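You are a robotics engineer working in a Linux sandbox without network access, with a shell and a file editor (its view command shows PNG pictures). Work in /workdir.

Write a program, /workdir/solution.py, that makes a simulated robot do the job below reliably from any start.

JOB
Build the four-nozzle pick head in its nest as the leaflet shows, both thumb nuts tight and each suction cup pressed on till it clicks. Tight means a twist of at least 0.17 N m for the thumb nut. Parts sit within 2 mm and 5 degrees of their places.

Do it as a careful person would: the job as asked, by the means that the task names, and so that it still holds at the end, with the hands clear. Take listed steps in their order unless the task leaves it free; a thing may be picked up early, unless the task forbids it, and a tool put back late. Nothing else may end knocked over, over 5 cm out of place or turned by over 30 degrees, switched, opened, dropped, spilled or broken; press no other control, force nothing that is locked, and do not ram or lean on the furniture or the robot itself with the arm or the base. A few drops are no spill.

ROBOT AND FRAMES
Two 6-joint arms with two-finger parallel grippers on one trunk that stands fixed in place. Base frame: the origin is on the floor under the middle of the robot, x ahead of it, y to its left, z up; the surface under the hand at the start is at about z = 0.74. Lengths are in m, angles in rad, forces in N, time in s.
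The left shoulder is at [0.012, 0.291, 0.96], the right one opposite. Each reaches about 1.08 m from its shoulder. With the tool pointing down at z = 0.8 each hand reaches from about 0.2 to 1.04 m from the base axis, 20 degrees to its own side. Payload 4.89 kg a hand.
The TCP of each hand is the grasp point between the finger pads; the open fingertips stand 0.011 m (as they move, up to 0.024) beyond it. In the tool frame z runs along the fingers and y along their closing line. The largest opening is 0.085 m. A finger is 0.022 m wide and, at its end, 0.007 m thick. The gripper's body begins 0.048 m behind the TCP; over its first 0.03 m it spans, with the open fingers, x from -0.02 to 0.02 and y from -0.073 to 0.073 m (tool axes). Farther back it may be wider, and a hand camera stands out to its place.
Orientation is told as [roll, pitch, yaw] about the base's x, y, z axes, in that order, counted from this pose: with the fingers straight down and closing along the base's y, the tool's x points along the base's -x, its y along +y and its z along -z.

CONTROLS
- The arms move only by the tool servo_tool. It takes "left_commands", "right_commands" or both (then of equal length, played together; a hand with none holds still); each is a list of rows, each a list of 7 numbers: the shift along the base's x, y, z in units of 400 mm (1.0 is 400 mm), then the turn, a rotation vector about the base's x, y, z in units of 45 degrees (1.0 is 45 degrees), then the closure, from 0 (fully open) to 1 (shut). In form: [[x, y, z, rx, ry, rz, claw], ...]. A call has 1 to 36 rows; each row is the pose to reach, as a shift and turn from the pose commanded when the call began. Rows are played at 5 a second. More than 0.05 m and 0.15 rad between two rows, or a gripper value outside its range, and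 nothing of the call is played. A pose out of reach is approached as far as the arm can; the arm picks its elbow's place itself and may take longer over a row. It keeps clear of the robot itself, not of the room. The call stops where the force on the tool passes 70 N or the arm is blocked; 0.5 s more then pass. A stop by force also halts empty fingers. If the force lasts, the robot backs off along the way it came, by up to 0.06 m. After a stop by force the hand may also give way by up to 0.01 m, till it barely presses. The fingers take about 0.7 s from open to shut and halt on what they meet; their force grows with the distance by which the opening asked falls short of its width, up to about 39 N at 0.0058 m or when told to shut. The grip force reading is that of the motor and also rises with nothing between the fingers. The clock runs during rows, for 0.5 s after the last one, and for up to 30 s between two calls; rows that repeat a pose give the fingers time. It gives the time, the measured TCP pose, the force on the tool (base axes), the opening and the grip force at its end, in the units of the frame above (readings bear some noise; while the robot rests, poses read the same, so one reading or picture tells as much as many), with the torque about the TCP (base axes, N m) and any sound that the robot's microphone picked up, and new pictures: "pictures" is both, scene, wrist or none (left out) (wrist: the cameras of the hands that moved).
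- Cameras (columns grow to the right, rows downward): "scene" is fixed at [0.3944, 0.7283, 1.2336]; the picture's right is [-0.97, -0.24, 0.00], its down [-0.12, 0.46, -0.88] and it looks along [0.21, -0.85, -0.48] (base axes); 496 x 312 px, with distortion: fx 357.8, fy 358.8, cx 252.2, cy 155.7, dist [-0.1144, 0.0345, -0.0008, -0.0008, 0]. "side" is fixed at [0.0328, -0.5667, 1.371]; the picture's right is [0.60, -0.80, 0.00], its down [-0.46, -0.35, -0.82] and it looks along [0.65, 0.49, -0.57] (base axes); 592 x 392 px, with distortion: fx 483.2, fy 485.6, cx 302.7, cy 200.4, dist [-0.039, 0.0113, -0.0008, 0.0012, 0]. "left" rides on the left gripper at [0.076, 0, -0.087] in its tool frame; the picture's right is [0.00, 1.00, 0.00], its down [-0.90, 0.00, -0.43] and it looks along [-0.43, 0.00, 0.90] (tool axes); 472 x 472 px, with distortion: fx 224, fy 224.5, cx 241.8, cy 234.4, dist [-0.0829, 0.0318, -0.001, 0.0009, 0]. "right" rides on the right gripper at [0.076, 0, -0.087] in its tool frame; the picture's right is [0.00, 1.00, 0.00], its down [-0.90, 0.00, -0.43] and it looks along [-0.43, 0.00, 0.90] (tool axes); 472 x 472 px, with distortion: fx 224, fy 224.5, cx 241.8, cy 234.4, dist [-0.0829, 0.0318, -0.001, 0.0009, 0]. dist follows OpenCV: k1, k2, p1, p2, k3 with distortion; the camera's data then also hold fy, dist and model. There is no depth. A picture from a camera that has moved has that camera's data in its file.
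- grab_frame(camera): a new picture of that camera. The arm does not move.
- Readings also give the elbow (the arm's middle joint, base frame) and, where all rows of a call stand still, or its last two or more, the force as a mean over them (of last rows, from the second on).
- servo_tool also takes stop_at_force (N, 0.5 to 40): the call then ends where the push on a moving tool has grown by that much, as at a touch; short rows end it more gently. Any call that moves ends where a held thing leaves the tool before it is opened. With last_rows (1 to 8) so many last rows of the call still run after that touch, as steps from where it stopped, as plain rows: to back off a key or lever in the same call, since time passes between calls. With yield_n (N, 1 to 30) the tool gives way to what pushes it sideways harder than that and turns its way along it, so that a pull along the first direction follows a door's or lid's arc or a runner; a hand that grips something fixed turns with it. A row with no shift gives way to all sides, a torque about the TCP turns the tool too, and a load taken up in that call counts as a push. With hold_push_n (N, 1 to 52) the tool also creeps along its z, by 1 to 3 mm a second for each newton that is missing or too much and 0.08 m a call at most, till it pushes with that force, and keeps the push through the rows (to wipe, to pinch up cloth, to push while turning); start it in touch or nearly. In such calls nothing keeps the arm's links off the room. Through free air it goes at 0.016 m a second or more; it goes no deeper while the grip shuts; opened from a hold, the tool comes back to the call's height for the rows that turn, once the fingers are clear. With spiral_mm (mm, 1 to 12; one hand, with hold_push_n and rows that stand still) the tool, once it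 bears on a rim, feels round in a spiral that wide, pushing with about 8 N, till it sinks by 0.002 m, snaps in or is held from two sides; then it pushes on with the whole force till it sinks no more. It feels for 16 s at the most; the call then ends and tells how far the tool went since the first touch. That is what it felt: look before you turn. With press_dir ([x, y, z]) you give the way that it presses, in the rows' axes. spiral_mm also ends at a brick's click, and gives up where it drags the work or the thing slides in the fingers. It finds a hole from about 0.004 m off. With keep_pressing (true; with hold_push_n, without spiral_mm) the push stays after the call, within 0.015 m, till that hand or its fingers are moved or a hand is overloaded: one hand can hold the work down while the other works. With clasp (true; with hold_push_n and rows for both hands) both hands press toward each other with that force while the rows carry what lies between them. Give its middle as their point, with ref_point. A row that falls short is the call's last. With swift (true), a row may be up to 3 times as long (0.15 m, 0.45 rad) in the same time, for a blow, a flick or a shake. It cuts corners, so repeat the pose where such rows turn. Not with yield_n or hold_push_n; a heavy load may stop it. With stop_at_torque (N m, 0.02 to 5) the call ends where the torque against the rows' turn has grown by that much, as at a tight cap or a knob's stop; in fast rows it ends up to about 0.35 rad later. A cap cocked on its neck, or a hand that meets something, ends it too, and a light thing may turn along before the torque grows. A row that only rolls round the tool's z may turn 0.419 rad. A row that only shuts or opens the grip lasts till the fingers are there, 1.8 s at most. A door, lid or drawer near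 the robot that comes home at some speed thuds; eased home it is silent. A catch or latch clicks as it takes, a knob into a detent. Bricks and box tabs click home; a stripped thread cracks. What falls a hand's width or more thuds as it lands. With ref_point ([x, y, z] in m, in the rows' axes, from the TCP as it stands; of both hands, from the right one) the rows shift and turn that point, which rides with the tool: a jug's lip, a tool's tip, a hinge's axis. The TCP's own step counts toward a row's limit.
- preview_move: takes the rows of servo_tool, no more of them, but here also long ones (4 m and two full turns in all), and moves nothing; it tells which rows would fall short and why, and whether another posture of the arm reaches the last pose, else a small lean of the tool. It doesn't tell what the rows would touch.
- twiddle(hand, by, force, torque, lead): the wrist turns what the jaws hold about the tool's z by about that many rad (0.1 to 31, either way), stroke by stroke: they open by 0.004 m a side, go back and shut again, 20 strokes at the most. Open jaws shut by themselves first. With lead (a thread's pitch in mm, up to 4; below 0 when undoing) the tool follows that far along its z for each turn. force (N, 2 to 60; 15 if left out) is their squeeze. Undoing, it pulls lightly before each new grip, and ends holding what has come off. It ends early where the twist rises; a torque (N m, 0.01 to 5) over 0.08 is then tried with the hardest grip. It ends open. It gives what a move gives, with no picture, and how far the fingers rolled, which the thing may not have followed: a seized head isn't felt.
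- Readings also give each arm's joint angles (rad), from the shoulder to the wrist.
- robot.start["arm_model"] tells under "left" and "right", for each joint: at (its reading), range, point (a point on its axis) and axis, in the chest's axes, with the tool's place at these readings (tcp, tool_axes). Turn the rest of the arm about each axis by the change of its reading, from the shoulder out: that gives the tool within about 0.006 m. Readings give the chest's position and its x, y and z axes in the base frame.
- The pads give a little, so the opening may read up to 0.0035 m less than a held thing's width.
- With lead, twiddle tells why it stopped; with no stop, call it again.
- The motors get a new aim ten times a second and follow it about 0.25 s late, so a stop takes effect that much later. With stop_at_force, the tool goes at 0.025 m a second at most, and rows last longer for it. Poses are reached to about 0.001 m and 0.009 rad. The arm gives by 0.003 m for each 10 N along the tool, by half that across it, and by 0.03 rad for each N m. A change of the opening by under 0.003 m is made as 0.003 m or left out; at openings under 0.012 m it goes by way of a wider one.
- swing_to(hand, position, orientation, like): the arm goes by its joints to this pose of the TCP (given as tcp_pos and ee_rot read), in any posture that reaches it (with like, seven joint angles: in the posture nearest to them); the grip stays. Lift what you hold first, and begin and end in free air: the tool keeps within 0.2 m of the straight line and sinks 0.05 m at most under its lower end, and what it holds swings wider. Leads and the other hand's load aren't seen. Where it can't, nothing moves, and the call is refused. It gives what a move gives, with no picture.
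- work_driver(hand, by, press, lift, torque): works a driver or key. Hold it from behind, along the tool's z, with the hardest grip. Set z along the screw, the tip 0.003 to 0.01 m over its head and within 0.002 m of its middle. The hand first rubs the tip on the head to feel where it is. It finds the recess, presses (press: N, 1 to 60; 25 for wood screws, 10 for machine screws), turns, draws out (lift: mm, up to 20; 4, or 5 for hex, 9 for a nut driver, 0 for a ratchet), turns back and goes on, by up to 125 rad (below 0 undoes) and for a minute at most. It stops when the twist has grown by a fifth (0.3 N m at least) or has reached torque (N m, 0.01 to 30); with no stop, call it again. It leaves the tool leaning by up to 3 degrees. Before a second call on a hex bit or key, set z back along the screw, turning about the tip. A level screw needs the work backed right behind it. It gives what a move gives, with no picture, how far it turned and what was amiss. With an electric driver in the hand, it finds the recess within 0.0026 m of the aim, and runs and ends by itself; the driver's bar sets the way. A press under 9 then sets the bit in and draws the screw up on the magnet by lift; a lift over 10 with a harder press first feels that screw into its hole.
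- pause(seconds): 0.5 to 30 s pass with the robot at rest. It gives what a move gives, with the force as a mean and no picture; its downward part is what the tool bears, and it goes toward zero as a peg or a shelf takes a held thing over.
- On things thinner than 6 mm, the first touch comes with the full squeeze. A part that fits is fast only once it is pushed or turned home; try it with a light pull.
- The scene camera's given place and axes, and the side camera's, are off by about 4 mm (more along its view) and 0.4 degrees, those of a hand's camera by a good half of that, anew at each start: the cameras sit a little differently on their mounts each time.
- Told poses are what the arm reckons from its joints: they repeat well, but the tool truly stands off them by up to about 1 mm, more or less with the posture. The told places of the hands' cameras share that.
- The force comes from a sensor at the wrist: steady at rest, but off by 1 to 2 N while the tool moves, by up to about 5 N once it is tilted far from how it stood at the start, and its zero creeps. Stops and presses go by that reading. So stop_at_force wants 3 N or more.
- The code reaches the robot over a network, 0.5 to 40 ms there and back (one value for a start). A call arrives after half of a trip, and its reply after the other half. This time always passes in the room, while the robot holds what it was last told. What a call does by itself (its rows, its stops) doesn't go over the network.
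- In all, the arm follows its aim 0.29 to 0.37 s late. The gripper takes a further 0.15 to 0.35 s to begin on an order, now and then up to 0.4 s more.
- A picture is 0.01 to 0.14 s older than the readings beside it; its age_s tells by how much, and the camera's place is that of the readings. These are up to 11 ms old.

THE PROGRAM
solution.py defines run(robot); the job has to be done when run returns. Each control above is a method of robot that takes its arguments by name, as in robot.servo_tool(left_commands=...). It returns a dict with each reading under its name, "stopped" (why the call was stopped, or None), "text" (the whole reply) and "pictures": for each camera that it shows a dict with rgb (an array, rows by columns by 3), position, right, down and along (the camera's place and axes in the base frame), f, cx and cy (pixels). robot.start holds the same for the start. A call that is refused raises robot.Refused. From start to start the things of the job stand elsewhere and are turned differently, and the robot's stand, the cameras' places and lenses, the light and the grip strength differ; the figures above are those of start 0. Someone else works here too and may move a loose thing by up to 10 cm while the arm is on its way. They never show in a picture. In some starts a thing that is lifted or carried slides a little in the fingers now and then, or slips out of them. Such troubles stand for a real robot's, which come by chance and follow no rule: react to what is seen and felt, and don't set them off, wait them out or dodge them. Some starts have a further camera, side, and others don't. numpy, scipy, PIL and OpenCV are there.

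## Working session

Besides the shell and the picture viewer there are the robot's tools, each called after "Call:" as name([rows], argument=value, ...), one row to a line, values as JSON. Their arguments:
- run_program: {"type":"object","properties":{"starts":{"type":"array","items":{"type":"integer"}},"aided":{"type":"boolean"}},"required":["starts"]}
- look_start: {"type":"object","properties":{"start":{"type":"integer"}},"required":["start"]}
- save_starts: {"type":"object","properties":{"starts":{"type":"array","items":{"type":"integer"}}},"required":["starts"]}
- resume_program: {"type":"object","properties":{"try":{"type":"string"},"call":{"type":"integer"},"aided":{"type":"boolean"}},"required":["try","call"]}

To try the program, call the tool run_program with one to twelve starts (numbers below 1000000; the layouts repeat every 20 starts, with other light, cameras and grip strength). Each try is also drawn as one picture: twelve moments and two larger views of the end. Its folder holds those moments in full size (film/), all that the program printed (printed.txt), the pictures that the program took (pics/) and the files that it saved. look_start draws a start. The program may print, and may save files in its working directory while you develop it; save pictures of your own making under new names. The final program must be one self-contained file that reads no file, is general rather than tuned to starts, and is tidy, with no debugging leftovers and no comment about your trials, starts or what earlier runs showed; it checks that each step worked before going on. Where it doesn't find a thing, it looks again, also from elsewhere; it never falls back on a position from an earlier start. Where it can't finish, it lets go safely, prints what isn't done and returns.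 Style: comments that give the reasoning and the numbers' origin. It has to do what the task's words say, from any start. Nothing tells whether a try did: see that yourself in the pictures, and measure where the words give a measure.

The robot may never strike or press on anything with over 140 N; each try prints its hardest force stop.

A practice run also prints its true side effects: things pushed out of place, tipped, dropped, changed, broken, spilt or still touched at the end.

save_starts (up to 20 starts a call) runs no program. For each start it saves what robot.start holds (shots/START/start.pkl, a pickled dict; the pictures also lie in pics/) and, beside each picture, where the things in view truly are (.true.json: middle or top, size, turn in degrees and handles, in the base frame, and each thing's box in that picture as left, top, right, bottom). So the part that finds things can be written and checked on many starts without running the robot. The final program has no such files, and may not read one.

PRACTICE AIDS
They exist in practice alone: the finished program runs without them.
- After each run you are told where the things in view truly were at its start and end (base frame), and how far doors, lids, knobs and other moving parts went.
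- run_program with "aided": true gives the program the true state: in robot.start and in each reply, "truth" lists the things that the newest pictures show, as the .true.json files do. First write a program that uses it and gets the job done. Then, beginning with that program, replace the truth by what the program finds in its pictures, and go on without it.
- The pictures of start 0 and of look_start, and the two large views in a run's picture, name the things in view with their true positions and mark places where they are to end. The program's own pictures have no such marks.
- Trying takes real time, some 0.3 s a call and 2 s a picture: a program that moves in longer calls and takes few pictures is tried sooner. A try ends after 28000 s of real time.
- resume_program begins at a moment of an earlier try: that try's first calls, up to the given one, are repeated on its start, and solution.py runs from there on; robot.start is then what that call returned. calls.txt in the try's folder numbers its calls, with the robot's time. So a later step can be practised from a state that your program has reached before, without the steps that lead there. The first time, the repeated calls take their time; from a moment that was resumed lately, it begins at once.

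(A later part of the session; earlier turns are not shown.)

```bash
cd /workdir && cat src/50_find.py
```

```text
# ---------------------------------------------------------------- finding things

CELL = 0.002


class Mosaic:
    """The colours at a height over the bench, or over the solids on it, blended from the views; those
    from straight above count most."""

    def __init__(self, views, height, low, high, sharp=12, solids=np.zeros((0, 7))):
        x, y = np.meshgrid(np.arange(low[0], high[0], CELL), np.arange(low[1], high[1], CELL), indexing="ij")
        self.points = np.stack([x, y, np.zeros_like(x)], -1)
        self.points[..., 2] = ground(solids, self.points) + height
        total, weight = np.zeros(x.shape + (3,), np.float32), np.zeros(x.shape, np.float32)
        for view in views:
            uv = view.project(self.points)
            share = sample(view.clear, uv) * unit(view.place - self.points)[..., 2] ** sharp
            total += share[..., None] * sample(view.logs, uv)
            weight += share
        self.seen = weight > 0.5 ** sharp
        self.logs = self.seen[..., None] * total / np.maximum(weight, 1e-9)[..., None]

    def best_match(self, image, shape, size, yaws):
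        """Where a shape, a function of its own x and y that gives weights, fits an image best:
        score, place and yaw."""
        x, y = np.meshgrid(*[np.arange(-size, size + 1e-4, CELL, np.float32)] * 2, indexing="ij")
        best = (-np.inf, None, 0.0)
        for yaw in yaws:
            kernel = shape(x * np.cos(yaw) + y * np.sin(yaw), y * np.cos(yaw) - x * np.sin(yaw))
            scores = cv2.filter2D(image.astype(np.float32), -1, kernel.astype(np.float32), borderType=cv2.BORDER_CONSTANT)
            if scores.max() > best[0]:
                best = (scores.max(), self.points[np.unravel_index(scores.argmax(), scores.shape)], yaw)
        return best[0], np.append(best[1][:2], BENCH), best[2]


def framed(half_length, half_width, frame=0.008):
    """Weights for a rectangle that stands out from a frame round it; a perfect match scores 1."""
    def shape(x, y):
        out = np.maximum(np.abs(x) - half_length, np.abs(y) - half_width)
        inside, border, ring = out < 0, (out < 0) & (out > -frame), (out > 0) & (out < frame)
        return 0.5 * inside / inside.sum() + 0.5 * border / border.sum() - ring / ring.sum()
    return shape


def shades(logs):
    """Soft masks for the colours of the job. In these logs the racks read (0.2, 0.2, -0.2), the bar
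    (-0.4, -0.35, 0.45) and the nest (-1, 0.15, -0.1); shadows change the light but not the colour."""
    light, red, blue = np.moveaxis(logs, -1, 0)
    dark = ramp(-light, 0.3, 0.8) * ramp(red - blue, -0.15, 0.0) * ramp(-red, -0.55, -0.35) * ramp(blue, -0.4, -0.22)
    return {DARK: dark, RUBBER: dark,
            STEEL: ramp(red - blue, -0.25, -0.1) * ramp(-red, -0.55, -0.35) * ramp(blue, -0.45, -0.3),
            PALE: ramp(red - blue, 0.1, 0.26) * ramp(light, -0.6, -0.3) * ramp(blue, -0.5, -0.35),
            BLUE: ramp(blue - red, 0.15, 0.55),
            RED: ramp(red, 0.45, 0.9) * ramp(red + blue, 0.2, 0.5),
            BRASS: ramp(-blue, 0.17, 0.3) * ramp(-red - 0.55 * blue, -0.14, -0.06) * ramp(red, 0.02, 0.08)}


# Half length, half width and height of the face that a flat thing shows from above.
FLAT_LOOKS = {"nest": (0.112, 0.032, 0.010), "rack": (0.084, 0.050, 0.014), "shaft rack": (0.084, 0.050, 0.018),
              "block": (0.087, 0.017, 0.022), "bar": (0.086, 0.013, 0.008)}


def find_flat(kind, views, low, high, known, allowed=None, rise=0.0):
    """The best place for a flat thing within an area, apart from the known things of its colour."""
    tint, (half_length, half_width, height) = TINT[kind], FLAT_LOOKS[kind]
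    mosaic = Mosaic(views, height + rise, low, high)
    taken = distance_to(solids_near([t for t in known if TINT[t.kind] == tint], mosaic.points[0, 0], 2.0),
                        mosaic.points * [1, 1, 0]) < 0.002
    if allowed:
        taken |= ~allowed(mosaic.points)
    score, place, yaw = mosaic.best_match(shades(mosaic.logs)[tint] * ~taken, framed(half_length, half_width),
                                          0.124, np.radians(np.arange(-180, 0, 3)))
    thing = Thing(kind, place, turn(UP * yaw))
    thing.score = score
    return thing


def ground(solids, points, pegs=False):
    """The height of what a part would rest on at these places; only a long one rests on pegs and studs."""
    height = np.full(points.shape[:-1], BENCH)
    for solid in solids[(solids[:, 3] > 0) | pegs]:
        height = np.where(distance_to(solid[None], points * [1, 1, 0]) < 0, np.maximum(height, solid[6]), height)
    return height


def resting(kind, middle, level, axis=UP):
    """A round part with its axis along `axis`, its middle over a place and its lowest point on a level."""
    return Thing(kind, middle, along_axis(axis)).over(np.append(middle[:2], level))


def fallen_axes(kind):
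    """The ways a part can lie: cups slope from lip to body, and a nut may lean on an edge."""
    rings = np.vstack(ROUND[kind][2])
    slope = (rings[-1, 1] - rings[0, 1]) / (rings[-1, 0] - rings[0, 0]) * ("cup" in kind)
    if kind == "nut":
        return [unit(heading(a) + UP * rise) for a in np.arange(10) * np.pi / 5 for rise in (0.2, 0.7, 1.8)] + [-UP]
    if kind == "shaft":
        return []                           # see laid_shaft
    if kind in ("bush", "sleeve"):
        return [heading(a) for a in np.arange(10) * np.pi / 10]
    return [unit(heading(a) + UP * slope) for a in np.arange(20) * np.pi / 10] + [-UP]


def dropped(thing, along, solids):
    """A long part where it lies, at the slope along its length that brings its weight lowest. A shaft's
    weight is over its collar, so on even ground it lies level."""
    weight = thing.world(UP * (COLLAR + 0.002)) if thing.round else thing.middle
    points, slopes = np.vstack(thing.hulls()) - weight, np.linspace(-0.5, 0.5, 41)
    needs = ground(solids, weight + points, not thing.round) - points[:, 2] - slopes[:, None] * (points @ along)
    best = needs.max(1).argmin()
    rotation = turn(cross(along, UP) * np.arctan(slopes[best]))
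    return Thing(thing.kind, np.append(weight[:2], needs[best].max()) + rotation @ (thing.pos - weight), rotation @ thing.axes)


def laid_shaft(middle, course, solids):
    return dropped(resting("shaft", middle, BENCH, heading(course)), heading(course), solids)


def ways_of(thing):
    """Upright parts can only slide; one that has fallen may rest on an edge, so it is free."""
    if not thing.round:
        return FLAT
    if abs(thing.axis[2]) > 0.999:
        return SLIDE
    return np.vstack([SLIDE, RISE, np.hstack([np.zeros((2, 3)), 0.2 * thing.axes.T[:2]])])


def best_views(views, point, count=6):
    """The nearest views of a point, passing over those from a direction already taken."""
    chosen = []
    for view in sorted((v for v in views if v.sees(point)), key=lambda v: np.linalg.norm(v.place - point)):
        if all(unit(view.place - point) @ unit(v.place - point) < 0.985 for v in chosen):
            chosen.append(view)
    return chosen[:count]


def scan(thing, views, solids, radius):
    """Slides a part over the ground round its place, to where its outline has the most contrast."""
    steps = np.arange(-radius, radius + 1e-4, 0.0015)
    shifts = np.stack([*np.meshgrid(steps, steps), np.zeros((len(steps),) * 2)], -1).reshape(-1, 3)
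    if thing.kind != "shaft" or thing.upright:
        shifts[:, 2] = ground(solids, thing.foothold() + shifts) - thing.foothold()[2]
    total, count = np.zeros(len(shifts)), 1
    for view in views:
        points, normals, tints = visible_outline(thing, view, solids)
        uv = view.project(points) + (view.project(thing.middle + shifts) - view.project(thing.middle))[:, None]
        probe = normals * max(1.2, 0.001 * view.scale(thing.middle))
        fall = contrast(sample(view.logs, uv - probe) - sample(view.logs, uv + probe), tints)
        total, count = total + np.tanh(fall / 0.5).sum(1), count + len(points)
    thing.pos += shifts[total.argmax()]
    thing.score = total.max() / count
    return thing


def rate(thing, views, solids):
    """How well the pictures bear a thing out: the share of its outline that lies on an edge. A round
    part also has to stand out from what is round it there, and to have its colour."""
    votes, colours = [np.zeros(0)], [np.zeros(1)]
    for view in views:
        points, normals, tints = visible_outline(thing, view, solids)
        if len(points):
            miss, found = find_edges(view, points, normals, tints, 2)
            scale = view.scale(thing.middle)
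            slack = 0.5 + 0.0003 * scale            # edge noise plus the arm's own error
            votes.append(found * np.exp(-0.5 * (miss / slack) ** 2))
            if thing.round:
                tint = TINT[thing.kind]
                inner, outer = (sample(view.logs, view.project(points) + normals * by * scale) for by in (-0.002, 0.0025))
                votes[-1] *= 1 if thing.racked else ramp(contrast(inner - outer, tints), 0.05, 0.27)
                colours.append(shades(inner)[tint][(tints == tint).all(1) | (tint == STEEL)])
    votes = np.concatenate(votes)
    return votes.sum() / max(len(votes), 20) * (ramp(np.concatenate(colours).mean(), 0.15, 0.5) if thing.round else 1)


def judge(thing, views, solids):
    """Rates a round part that was fitted freely, and so may have sunk into what it should rest on."""
    corners = np.vstack(thing.hulls())
    sunk = max(-distance_to(solids, corners).min(), BENCH - corners[:, 2].min())
    thing.score = rate(thing, views, solids) * ramp(-sunk, -0.0045, -0.003)
    return thing


def identify(kinds, place, views, fixtures, radius=0.009, first=None):
    """The best guess at which of these kinds rests near a place, and how. Most stand upright."""
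    views, solids = best_views(views, place), solids_near(fixtures, place, 0.1)
    best = Thing(kinds[0], place)
    for fallen in (False, True):
        guesses = [scan(resting(kind, place, ground(solids, place), axis), views[:4 if fallen else 6], solids, radius)
                   for kind in kinds for axis in (fallen_axes(kind) if fallen else [UP])]
        blank = all(t.score < 0.04 for t in guesses)
        if first and fallen != first.upright:
            guesses.append(first)
        for thing in sorted(guesses, key=lambda t: -t.score)[:4]:
            if thing.score > 0.05:
                refine(thing, views, solids, ways_of(thing), (4, 3, 2, 2, 1.5) if fallen else (3, 2, 1.5))
                if fallen and not thing.lying:
                    thing = resting(thing.kind, thing.middle, ground(solids, thing.middle), UP * np.sign(thing.axis[2]))
                    refine(thing, views, solids, SLIDE)
                best = max(best, judge(thing, views, solids), key=lambda t: t.score)
        if best.score > SURE + 0.1 or blank:
            break
    return best


def tip_shows(shaft, views):
    """How plainly something stands out 30 to 37 mm from a shaft's collar, where only its tip reaches."""
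    line, total = shaft.world(np.arange(0.057, 0.0641, 0.001)[:, None] * UP), 0.0
    for view in views:
        side = 0.007 * unit(cross(shaft.axis, view.place - shaft.middle))
        on, left, right = (sample(view.logs, view.project(line + k * side)) * [0.7, 1.5, 1.5] for k in (0, 1, -1))
        total += np.tanh(np.sqrt(np.maximum(np.sum((on - left) * (on - right), 1), 0)) / 0.3).mean()
    return total / max(len(views), 1)


def identify_shaft(place, course, views, fixtures):
    """The best fit of a fallen shaft near a place and along a course, either way round."""
    views, solids = best_views(views, place), solids_near(fixtures, place, 0.1)
    shafts = [scan(laid_shaft(place, course + half, solids), views, solids, 0.012) for half in (0, np.pi)]
    shafts = [judge(refine(t, views, solids, ways_of(t), (3, 3, 2, 1.5)), views, solids) for t in shafts]
    best = max(shafts, key=lambda t: t.score + 0.3 * (tip_shows(t, views) - tip_shows(t.flipped(), views)))
    # The pictures give its slope to about 3 degrees; even ground gives it better.
    laid = laid_shaft(best.middle, best.course, solids)
    if laid.level and abs(best.axis[2]) < 0.08 and abs(best.middle[2] - laid.middle[2]) < 0.0025:
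        laid.score = best.score
        return refine(laid, views, solids, FLAT)
    return best


def streaks(mosaic, free):
    """Place, course and strength of the grey streaks, as long as a shaft, that stand out on both sides."""
    grey = shades(mosaic.logs)[STEEL] * ramp(mosaic.logs[..., 0], -0.85, -0.55) * free
    x, y = np.meshgrid(*[np.arange(-0.046, 0.0461, CELL)] * 2, indexing="ij")
    courses, scores = np.arange(20) * np.pi / 20, []
    for course in courses:
        sides = [ndimage.shift(mosaic.logs, heading(course + np.pi / 2) * by / CELL, order=1) for by in (0.008, -0.008)]
        ridge = np.min([contrast(mosaic.logs - side, steel_against(side)) for side in sides], 0)
        along, across = np.abs(x * np.cos(course) + y * np.sin(course)), np.abs(y * np.cos(course) - x * np.sin(course))
        line, beyond = (across < 0.002) & (along < 0.032), (across < 0.002) & (along > 0.036) & (along < 0.046)
        scores.append(cv2.filter2D(ramp(ridge, 0.05, 0.4) * grey, -1, line / line.sum() - 0.4 * beyond / beyond.sum()))
    best = np.max(scores, 0) + 1e-6 * mosaic.points[..., 0]         # no two alike
    peaks = (best == ndimage.maximum_filter(best, 9)) & (best > 0.35)
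    rows = zip(mosaic.points[peaks], courses[np.argmax(scores, 0)[peaks]], best[peaks])
    return sorted(rows, key=lambda row: -row[2])[:14]


def blobs_of(tint, mosaic, free, fixtures):
    """The places where a colour makes a small blob, the plainest first."""
    image = shades(mosaic.logs)[tint]
    for thing in fixtures:
        # On a fixture of its own colour a part only shows as a darker spot.
        on = distance_to(thing.solids(), mosaic.points * [1, 1, 0])
        if (thing.kind, tint) in (("nest", DARK), ("bar", BLUE)) and (on < -0.003).any():
            light = mosaic.logs[..., 0]
            image = np.where(on < 0.002, image * ramp(np.median(light[on < -0.003]) - light, 0.05, 0.4), image)
        elif thing.kind == "block" and tint not in (RED, BRASS, BLUE):
            image = image * (on > 0.001)
    # What a 30 mm square of the colour explains is no small part.
    image = ndimage.gaussian_filter(image * free, 2.2)
    blobs = image - np.maximum(ndimage.grey_opening(image, 15), 0.5 * ndimage.gaussian_filter(image, 7))
    peaks = (blobs == ndimage.maximum_filter(blobs, 7)) & (blobs > 0.06)
    return mosaic.points[peaks][np.argsort(-blobs[peaks])[:24]]


def busy_places(mosaic, free):
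    """Places 18 mm apart on all that isn't plain, from the middle of the area outward."""
    detail = np.linalg.norm(mosaic.logs - ndimage.gaussian_filter(mosaic.logs, (3, 3, 0)), axis=-1) * free
    places = mosaic.points[4::9, 4::9][ndimage.uniform_filter(detail, 9)[4::9, 4::9] > 0.04]
    return places[np.argsort(np.linalg.norm(places - mosaic.points.mean((0, 1)), axis=1))[:200]]


def find_parts(wanted, views, low, high, scene, allowed, sought=None):
    """Up to wanted[kind] loose parts of each kind in an area. Colour blobs give the candidates, and
    their outlines in the pictures decide. The kind that is sought is also tried wherever else
    something shows, as a part can hide on its own colour."""
    known, fixtures = [t for t in scene.things if t.round], scene.fixtures()
    mosaic = Mosaic(views, 0.014, low, high, 6, solids_near([t for t in fixtures if t.fitted], np.zeros(3), 2.0))
    free = allowed(mosaic.points) & mosaic.seen
    free &= distance_to(solids_near(known, mosaic.points[0, 0], 2.0), mosaic.points * [1, 1, 0]) > 0.001
    trials = [([kind for kind in kinds if wanted[kind]], blobs_of(TINT[kinds[0]], mosaic, free, fixtures))
              for kinds in (["sleeve"], ["bush"], ["blue cup"], ["nut", "black cup"])]
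    if wanted.get(sought):
        trials.append(([sought], busy_places(mosaic, free)))
    found = []
    for place, course, strength in streaks(mosaic, free) if wanted["shaft"] else ():
        shaft = identify_shaft(place, course, views, fixtures)
        shaft.score *= 0.5 + 0.6 * strength
        if shaft.score > 0.33 and all(np.linalg.norm(shaft.middle - other) > 0.012 for other in scene.refuted):
            found.append(shaft)
    for kinds, places in trials:
        for place in places:
            sure = [t for t in found if t.score > SURE]
            short = any(sum(t.kind == kind for t in sure) < wanted[kind] for kind in kinds)
            if short and all(np.linalg.norm((t.middle - place)[:2]) > 0.012 for t in sure):
                thing = identify(kinds, place, views, fixtures)
                ruled_out = [t.middle for t in known + sure] + scene.refuted * bool(thing.score < SURE + 0.1)
                if thing.score > 0.3 and all(np.linalg.norm(thing.middle - other) > 0.012 for other in ruled_out):
                    found.append(thing)
    parts = []
    for thing in sorted(found, key=lambda t: -t.score):
        apart = all(np.linalg.norm(thing.middle - t.middle) > 0.012 for t in parts)
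        if apart and sum(t.kind == thing.kind for t in parts) < wanted[thing.kind]:
            parts.append(thing)
    return parts


def settle(kind, views, low, high, scene, allowed):
    """Finds a flat thing in an area: level on the bench or, as the block or the bar may have fallen,
    on top of something, askew or on its side."""
    best = Thing(kind, np.zeros(3))
    for rise in (0.0, 0.02, 0.06)[:3 if kind in WIDTH else 1]:
        guess = find_flat(kind, views, low, high, scene.things, allowed, rise)
        near, solids = best_views(views, guess.middle, 8), solids_near(scene.things, guess.middle, 0.15)
        trials = [(guess.copy(), FLAT, 0.0)]
        for roll in np.radians([0, 25, -25, 55, -55, 90, -90]) if kind in WIDTH else ():
            rolled = Thing(kind, guess.pos, guess.axes @ turn([roll, 0.0, 0.0])).over(guess.pos + UP * rise)
            trials += [(thing, FREE, 0.08) for thing in (dropped(rolled, guess.axes[:, 0], solids), rolled)]
        for thing, ways, handicap in trials:
            refine(thing, near, solids, ways, (8, 6, 4, 3, 2, 1.5))
            thing.score = rate(thing, near, solids) - handicap
            best = max(best, thing, key=lambda t: t.score)
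            if best.score > 0.72:
                return best
    return best


def groove_on_top(bush, views):
    """Whether the end taken as a bush's top is the one with the groove, a dark line 20.7 mm up."""
    around, along = np.linspace(-0.9, 0.9, 9)[:, None, None], np.arange(-2.4, 2.5, 0.4)[:, None] / 1000
    dips = np.zeros(2)
    for view in views:
        front = unit(bush.local(view.place) * [1, 1, 0])
        wall = 0.008 * (np.cos(around) * front + np.sin(around) * cross(UP, front))
        for end, height in enumerate((0.0207, HEIGHT["bush"] - 0.0207)):
            points = bush.world(wall + UP * (height + along))
            light = sample(view.logs[..., 0], view.project(points)).mean(0)
            dips[end] += view.sees(points).all() * (min(light[:5].max(), light[-5:].max()) - light[3:-3].min())
    return dips[0] >= dips[1]


def find_leaflet(views, nest):
    """The middle of the leaflet's lower edge and its yaw: 0.424 m of white with the bench before it."""
    def shape(x, y):
        board, before = (np.abs(x) < 0.212) & (y > 0) & (y < 0.02), (np.abs(x) < 0.222) & (y > -0.01) & (y < 0.02)
        return board / board.sum() - (before & ~board) / (before & ~board).sum()
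    mosaic = Mosaic(views, 0.003, nest.pos[:2] + [0.06, -0.4], nest.pos[:2] + [0.36, 0.4])
    _, place, yaw = mosaic.best_match(shades(mosaic.logs)[PALE], shape, 0.224, np.radians(np.arange(-110, -69, 2)))
    return Thing("leaflet", place, turn(UP * yaw))
```

```bash
cd /workdir && cat src/60_scene.py src/65_plan.py
```

```text
# ---------------------------------------------------------------- room for the hand

LEAFLET_LEAN = 0.57         # it leans back by this much for each metre of height
WALL = 0.19                 # behind the leaflet's lower edge


@functools.lru_cache(None)
def hand_points(gap_mm, fine):
    """Points on the hand's surface in the tool frame, and how uncertain the outline is at each."""
    points, doubt = [], []
    for box in hand_boxes(gap_mm / 1000):
        fingertip = box[5] > 0
        spacing = (0.004 if fingertip else 0.009) * (1 if fine else 2)
        ticks = [np.linspace(a, b, int(np.ceil((b - a) / spacing)) + 1) for a, b in box.reshape(3, 2)]
        grid = np.stack(np.meshgrid(*ticks), -1).reshape(-1, 3)
        points.append(grid[((grid == box[::2]) | (grid == box[1::2])).any(1)])
        doubt.append(np.full(len(points[-1]), 0.0 if fingertip else 0.003))
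    return np.vstack(points), np.concatenate(doubt)


class Scene:
    """What is known to be on the bench."""

    def __init__(self):
        self.things, self.leaflet = [], None
        self.strange = np.zeros((0, 7))     # solids over whatever else the survey showed
        self.refuted = []                   # places where a close look showed no part after all

    def all(self, *kinds):
        return [thing for thing in self.things if thing.kind in kinds]

    def loose(self, *kinds):
        return [thing for thing in self.all(*kinds) if not thing.fitted]

    def fixtures(self):
        """The things that a small part can rest on."""
        return [thing for thing in self.things if not thing.round]

    def one(self, kind):
        return self.all(kind)[0]

    def solids(self, point, radius, without=()):
        near = np.hypot(*(self.strange[:, :2] - point[:2]).T) < radius
        return np.vstack([solids_near([t for t in self.things if t not in without], point, radius), self.strange[near]])

    def before_leaflet(self, points):
        """Distance from the leaflet and from the wall behind it."""
        x, y, z = np.moveaxis(self.leaflet.local(points), -1, 0)
        face = (LEAFLET_LEAN * z - y) / np.hypot(1, LEAFLET_LEAN)
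        side = np.abs(x) - 0.214
        return np.minimum(np.where(np.minimum(face, side) > 0, np.hypot(face, side), np.maximum(face, side)), WALL - y)

    def note_strangers(self, mosaic):
        """Covers what is neither bench nor a known thing with posts. Their height isn't seen, so it is
        taken as 30 mm and rises toward the middle of a large patch, up to 0.15 m."""
        known = distance_to(solids_near(self.things, mosaic.points[0, 0], 2.0), mosaic.points * [1, 1, 0]) < 0.016
        odd = (np.hypot(mosaic.logs[..., 1], mosaic.logs[..., 2]) > 0.15) & ~known & (self.before_leaflet(mosaic.points) > 0.012)
        depth = ndimage.distance_transform_edt(ndimage.binary_opening(odd, iterations=2)) * CELL
        depth = ndimage.maximum_filter(depth, 7)[3::7, 3::7]
        places, tops = mosaic.points[3::7, 3::7][depth > 0], np.clip(depth[depth > 0], 0.03, 0.15)
        self.strange = np.column_stack([places[:, :2], np.zeros((len(tops), 3)), np.full(len(tops), 0.009), BENCH + tops])

    def avoid(self, place):
        """Marks a place where something unseen was felt."""
        self.strange = np.vstack([self.strange, [place[0], place[1], 0, 0, 0, 0.015, BENCH + 0.03]])

    def room(self, arm, pose, gap, solids):
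        """The hand's clearance at a pose from what stands up beside it; below zero if it is out of
        reach, or within 1 mm of what lies under the fingertips."""
        if not (arm.reaches(*pose) and arm.reaches(pose[0] + UP * 0.05, pose[1])):
            return -1.0
        local, doubt = hand_points(round(gap * 1000), True)
        points = pose[0] + local @ pose[1].T
        _, _, elbow, first_joint, wrist, _ = arm.posture(*pose)
        joints = np.array([first_joint, wrist, (first_joint + wrist) / 2, 0.75 * first_joint + 0.25 * elbow])
        # The wrist's housings reach 60 mm from their axes.
        points, doubt = np.vstack([points, joints]), np.append(doubt, [0.075] * len(joints))
        lows = points[:, 2] - doubt
        near = lows < solids[:, 6].max(initial=0) + 0.012
        under = solids[:, 6] < lows.min() + 0.001
        below, beside = (np.min(distance_to(solids[which], points[near]) - doubt[near], initial=1) for which in (under, ~under))
        if min(below, lows.min() - BENCH) < 0.001:
            return -0.001
        return min(beside, np.min(self.before_leaflet(points) - doubt) - 0.003, 0.012)

    def lift_needed(self, points, solids, margin):
        """How far points have to rise to pass over everything by a margin."""
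        x, y, z = self.leaflet.local(points).T
        lift = max(margin - z.min(), np.max(np.minimum((y + margin) / LEAFLET_LEAN, 0.29) - z,
                                            where=np.abs(x) < 0.214 + margin, initial=0))
        points = points[points[:, 2] < solids[:, 6].max(initial=0) + margin]
        for top in np.unique(solids[:, 6]):
            over = distance_to(solids[solids[:, 6] == top], points * [1, 1, 0]) < margin
            lift = np.max(top + margin - points[:, 2], where=over, initial=lift)
        return lift

    def route(self, arm, end, load=None):
        """Poses from the hand's aim to `end`: straight up, across as low as what stands between allows,
        so that a part which slips doesn't fall far, and straight down. `load` is the held thing with
        its pose in the tool frame."""
        local = hand_points(round(arm.gap * 1000), False)[0]
        if load:
            local = np.vstack([local, load.corners()])
        line = [arm.aim] + arm.line(arm.aim, end, speed=0.3)
        heights = []
        for pos, axes in line:
            solids = self.solids(pos, 0.13)
            heights.append(pos[2] + self.lift_needed(pos + local @ axes.T, solids, 0.012))
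        # Neighbouring poses share their need, as the arm lags and rounds its corners.
        heights = ndimage.maximum_filter1d(heights, 5, mode="nearest")
        for _ in range(12):
            heights = np.maximum(heights, ndimage.maximum_filter1d(heights, 3, mode="nearest") - 0.012)
        across = [(np.append(pos[:2], z), axes) for (pos, axes), z in zip(line, heights)]
        poses = []
        if across[0][0][2] > arm.aim[0][2] + 0.002:
            poses += arm.line(arm.aim, across[0], speed=0.6) + across[:1]
        poses += across[3:-1:3] + across[-1:]
        if across[-1][0][2] > end[0][2] + 0.0002:
            poses += across[-1:] * 2 + arm.line(across[-1], end, speed=0.5)
        return poses


# ---------------------------------------------------------------- choosing a grip

# In mm: the height on a part that the pads have to cover, the height that they have to stay above
# while it is fitted, its width there, and how far it goes from meeting its counterpart to its seat.
GRIPS = {kind: np.array(row) / 1000 for kind, row in {
    "block": (18, 9, 34, 6), "bush": (22, 17.5, 16, 14), "shaft": (53, 45, 8, 22), "sleeve": (26, 18, 14, 50),
    "bar": (6, 1.5, 26, 22), "nut": (11, 4, 24.5, 8), "black cup": (20, 6, 20, 9.5), "blue cup": (20, 6, 16, 9.5),
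}.items()}
YAWS = np.arange(-12, 12) * np.pi / 12
PAD = 0.011                 # half a finger's width
MAX_TILT = np.radians(57)   # beyond this the hand's body comes down on the bench


class Move:
    """One pick and place. The arm takes `thing` with the tool at `grip`, holds it as `load` (its pose
    in the tool frame), and leaves it as `target` with the tool turned to `axes`, leaning by `tilt`."""

    def __init__(self, arm, thing, grip, load, width, opening, tilt):
        self.arm, self.thing, self.grip, self.load = arm, thing, grip, load
        self.width, self.opening, self.tilt = width, opening, tilt
        self.target = self.axes = None

    release = property(lambda self: (self.target.pos - self.axes @ self.load.pos, self.axes))


def way_out(axes):
    """The steepest way up for open fingers that doesn't brush what is between them."""
    return unit(UP - axes[:, 1] * axes[2, 1])


def flat_holds(thing):
    """The ways to take the block or the bar, reckoned as if it lay level across; see holds."""
    cover, above, width, _ = GRIPS[thing.kind]
    slope = -np.arcsin(thing.axes[2, 0])
    lengthwise = turn(UP * thing.yaw) @ turn([0.0, slope, 0.0])
    axes = lengthwise @ turn([thing.on_side * np.copysign(np.pi / 2, thing.axes[2, 1]), 0.0, 0.0])
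    part = Thing(thing.kind, thing.middle - axes[:, 2] * HEIGHT[thing.kind] / 2, axes)
    high, deepest = cover - HEIGHT[thing.kind] / 2, cover - above
    if thing.on_side:
        high, deepest, width = width / 2 - 0.004, 0.005, HEIGHT[thing.kind]
    # A grip off the middle lets the block's weight turn it in the fingers; the bar is light.
    shifts = (0, 0.012, -0.012) if thing.kind == "block" else (0, 0.026, -0.026, 0.05, -0.05, 0.075, -0.075)
    return [(part, thing.yaw + half, sign * slope, part.middle + lengthwise @ [x, 0, high], deepest, width)
            for x in shifts for half, sign in ((0, 1), (np.pi, -1))]


def holds(thing, lay):
    """The ways to take a round part with a level closing line, as rows: the part (a sleeve either way
    round), the tool's yaw, the turn about the closing line that stands it up or lays it down, the
    point that the pads cover, how far the fingertips may pass that point, and the width."""
    cover, above, width, _ = GRIPS[thing.kind]
    rows = []
    for part in (thing, thing.flipped())[:1 + (thing.kind == "sleeve" and thing.lying)]:
        lean = np.arccos(np.clip(part.axis[2], -1, 1))
        # A part on its head is taken by what is then its upper end.
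        points = [(part.world(UP * (cover if lean < 2.0 or thing.kind == "shaft" else 0.0045)), width)]
        if lay and thing.kind == "shaft":
            points += [(part.world(UP * COLLAR), 0.015), (part.world(UP * 0.008), width)]
        rows += [(part, yaw + half, sign * (lean - lay * np.pi / 2), point, cover - above, across)
                 for point, across in points for yaw in ([part.course] if part.lying else YAWS)
                 for half, sign in ((0, 1), (np.pi, -1)) if sign > 0 or not part.upright]
    if lay and abs(thing.axis[2]) < 0.25:
        # End to end, for a part that lies in a pocket or against something.
        rows += [(thing, yaw, 0.0, thing.middle + UP * 0.003 + aside * heading(yaw), 0.009, HEIGHT[thing.kind])
                 for yaw in thing.course + np.array([0.5, -0.5]) * np.pi for aside in (0, 0.006, -0.006)]
    return rows


def pad_place(limits, deepest):
    """Where the middle of the fingertips should be, along the tool's x and z, from the point to be
    covered, and how far that point then is from the pad's edges. Each limit is a tilt of the tool
    and how far below the point the pads may reach at that tilt."""
    x = np.linspace(-0.008, 0.008, 33)
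    z = np.min([(below - x * np.sin(-tilt) - PAD * abs(np.sin(tilt))) / np.cos(tilt) for tilt, below in limits], 0)
    z = np.minimum(z, deepest)
    inside = np.minimum(z, PAD - np.abs(x))
    best = np.argmax(np.minimum(inside, 0.005) + 0.1 * z - 0.05 * np.abs(x))
    return np.array([x[best], 0.0, z[best]]), inside[best]


def placed(load, axes, target):
    """Where a load ends when it is left at a target with the tool turned to `axes`."""
    thing = Thing(load.kind, target.pos, axes @ load.axes, target.fitted, target.racked)
    return thing if thing.upright else thing.over(target.pos)


def find_release(scene, move, yaw, targets, need):
    """Sets the move's target and last pose to the first that leaves the hand `need` of room. At the
    pick head the fingers close across the block if they can, as its parts stand close together."""
    load = move.load
    for target in targets:
        solids = scene.solids(target.pos, 0.3, [move.thing])
        across = sorted([target.yaw, target.yaw + np.pi], key=lambda y: abs(wrap(y - yaw)))
        others = sorted(YAWS[::2], key=lambda y: abs(wrap(y - yaw)))
        if load.round and not target.fitted:
            across = [yaw]
        for turned in across + others * (load.round and not (target.fitted and target.kind == "nut")):
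            move.axes = tool_axes(turned, move.tilt)
            if move.thing.on_side:
                # It is rolled 13 degrees past its balance, so that it tips onto its foot when let go.
                roll = np.arctan(HEIGHT[load.kind] / WIDTH[load.kind]) + 0.23
                move.axes = turn(unit(swing_onto(move.axes @ load.axis, UP)) * roll) @ move.axes
            move.target = placed(load, move.axes, target)
            # A round part is only laid down where, and so turned that, it can be stood up next.
            if scene.room(move.arm, move.release, move.opening, solids) >= need and (
                    move.target.upright or not load.round or plan_move(scene, [move.arm], move.target, [target], need=0.004)):
                return True
    return False


def plan_move(scene, arms, thing, targets, lay=False, need=0.0012):
    """The plainest move of a thing to one of the targets that leaves `need` of room round the
    fingers, or None. It ends upright, or lying with `lay`. The first arm is preferred."""
    above, goal, level = GRIPS[thing.kind][1], targets[0], thing.foothold()[2]
    options = []
    for part, yaw, over, point, deepest, width in holds(thing, lay) if thing.round else flat_holds(thing):
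        left_at = placed(Thing(part.kind, part.pos, tool_axes(yaw, over).T @ part.axes), tool_axes(yaw), goal)
        below = left_at.world(part.local(point))[2] - goal.pos[2] - (above if goal.fitted else 0.0015)
        off_middle = np.hypot(*part.local(point)[:2])
        for tilt in over / 2 + np.radians([0, 8, -8, 16, -16, 26, -26, 45, -45]):
            # A nut has to be held square for the wrist to screw it on.
            askew = off_middle > 0.06 or (goal.kind == "nut" and abs(tilt) + abs(over) > 0.01)
            if max(abs(tilt), abs(tilt - over)) > MAX_TILT or (goal.fitted and askew):
                continue
            for lift in (0.0015, 0.0045, 0.0072):
                tip, inside = pad_place([(tilt, point[2] - level - lift), (tilt - over, below)], deepest)
                if inside > 0.0022:
                    turned = abs(wrap(yaw - goal.yaw, np.pi)) if goal.fitted else abs(wrap(yaw))
                    cost = 3 * abs(tilt - over / 2) + 30 * lift - 400 * min(inside, 0.004) + 0.2 * turned + 20 * off_middle
                    options += [(cost + 0.4 * k + 0.05 * abs(wrap(yaw - np.arctan2(*-arm.aim_axes[1::-1, 0]))),
                                 arm, part, yaw, tilt, over, point, tip, width) for k, arm in enumerate(arms)]
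    solids, tried, dead_ends = scene.solids(thing.middle, 0.3, [thing]), set(), set()
    for _, arm, part, yaw, tilt, over, point, tip, width in sorted(options, key=lambda option: option[0]):
        axes = tool_axes(yaw, tilt)
        pos = point + axes @ (tip - UP * tip_reach(width))
        load = Thing(part.kind, (part.pos - pos) @ axes, axes.T @ part.axes)
        held = (arm.side, *np.round(load.pos, 4), round(tilt - over, 2))
        if held in dead_ends or (held, yaw) in tried:
            continue
        tried.add((held, yaw))
        if not thing.round:
            pos, axes = carried((pos, axes), part, thing)
        for opening in (width + 0.010, width + 0.006):
            if scene.room(arm, (pos, axes), opening, solids) >= need:
                move = Move(arm, thing, (pos, axes), load, width, opening, tilt - over)
                if find_release(scene, move, yaw, targets, min(need, 0.002)):
                    return move
                dead_ends.add(held)
                break
    return None


def carried(pose, old, new):
    """A tool pose that keeps its place on a thing as that goes from `old` to `new`."""
    return new.world(old.local(pose[0])), new.axes @ old.axes.T @ pose[1]


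def plan_shove(scene, arms, thing):
    """For a thing that no grip has room at: an arm, and the first and last pose for its shut fingers
    to push the thing to where it lies more freely. Other small parts may be pushed along."""
    every = scene.solids(thing.middle, 0.4, [thing])
    fixed = scene.solids(thing.middle, 0.4, [thing] + [t for t in scene.loose(*ROUND) if not t.racked])
    body, options = thing.corners() + UP * 0.0025, []
    for course in YAWS + (thing.course if thing.round else thing.yaw):
        for length in (0.02, 0.045, 0.09):
            path = body + heading(course) * np.linspace(0.005, length, 8)[:, None, None]
            if distance_to(fixed, path).min() > -0.0005 and scene.before_leaflet(path).min() > 0.03:
                room = np.minimum(distance_to(every, path[-1]), 0.025).mean()
                options.append((room - 0.05 * length, course, length))
    for _, course, length in sorted(options, reverse=True):
        way, across = heading(course), heading(course + np.pi / 2)
        for aside, arm, yaw in itertools.product((0, 0.006, -0.006), arms, course + np.arange(4) * np.pi / 2):
            track = body[np.abs((body - thing.middle) @ across - aside) < PAD] - thing.middle
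            start = thing.middle + across * aside + way * (np.min(track @ way) - PAD - 0.004) + UP * (tip_reach(0) - 0.002)
            poses = [(start + way * k * (length + 0.004), tool_axes(yaw)) for k in (0, 0.5, 1)]
            if all(scene.room(arm, pose, 0.0, solids) > 0.0005 for pose, solids in zip(poses, (every, fixed, fixed))):
                return arm, poses[0], poses[-1]
    return None


def free_places(scene, arms, thing):
    """A few roomy places for a part on the open bench before the nest, which both arms reach. A
    shaft doesn't stand by itself, so its places are the rack's empty holes."""
    nest = scene.one("nest").pos
    grid = np.stack(np.meshgrid(np.arange(0.40, nest[0] + 0.1, 0.015), nest[1] + np.arange(-0.25, 0.25, 0.015), [BENCH]), -1)
    grid = grid.reshape(-1, 3)
    solids = scene.solids(nest, 1.0, [thing])
    places = []
    for axes in [np.eye(3)] if thing.round else [turn(UP * yaw) for yaw in (0, -np.pi / 2, -np.pi / 4, np.pi / 4)]:
        body = Thing(thing.kind, np.zeros(3), axes).corners()[::5] * [1.08, 1, 0]
        clear = np.minimum(distance_to(solids, grid[:, None] + body).min(1), scene.before_leaflet(grid) - 0.1)
        far = np.max([np.linalg.norm((grid - arm.base)[:, :2], axis=1) for arm in arms], 0)
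        merit = np.minimum(clear, 0.06) - 0.06 * np.linalg.norm(grid - thing.middle, axis=1) - np.maximum(far - 0.72, 0) / 4
        for _ in range(4):
            best = merit.argmax()
            if clear[best] > 0.012:
                places.append((merit[best], Thing(thing.kind, grid[best], axes)))
            merit = np.where(np.linalg.norm(grid - grid[best], axis=1) < 0.05, -1, merit)
    return [place for _, place in sorted(places, key=lambda row: -row[0])]
```

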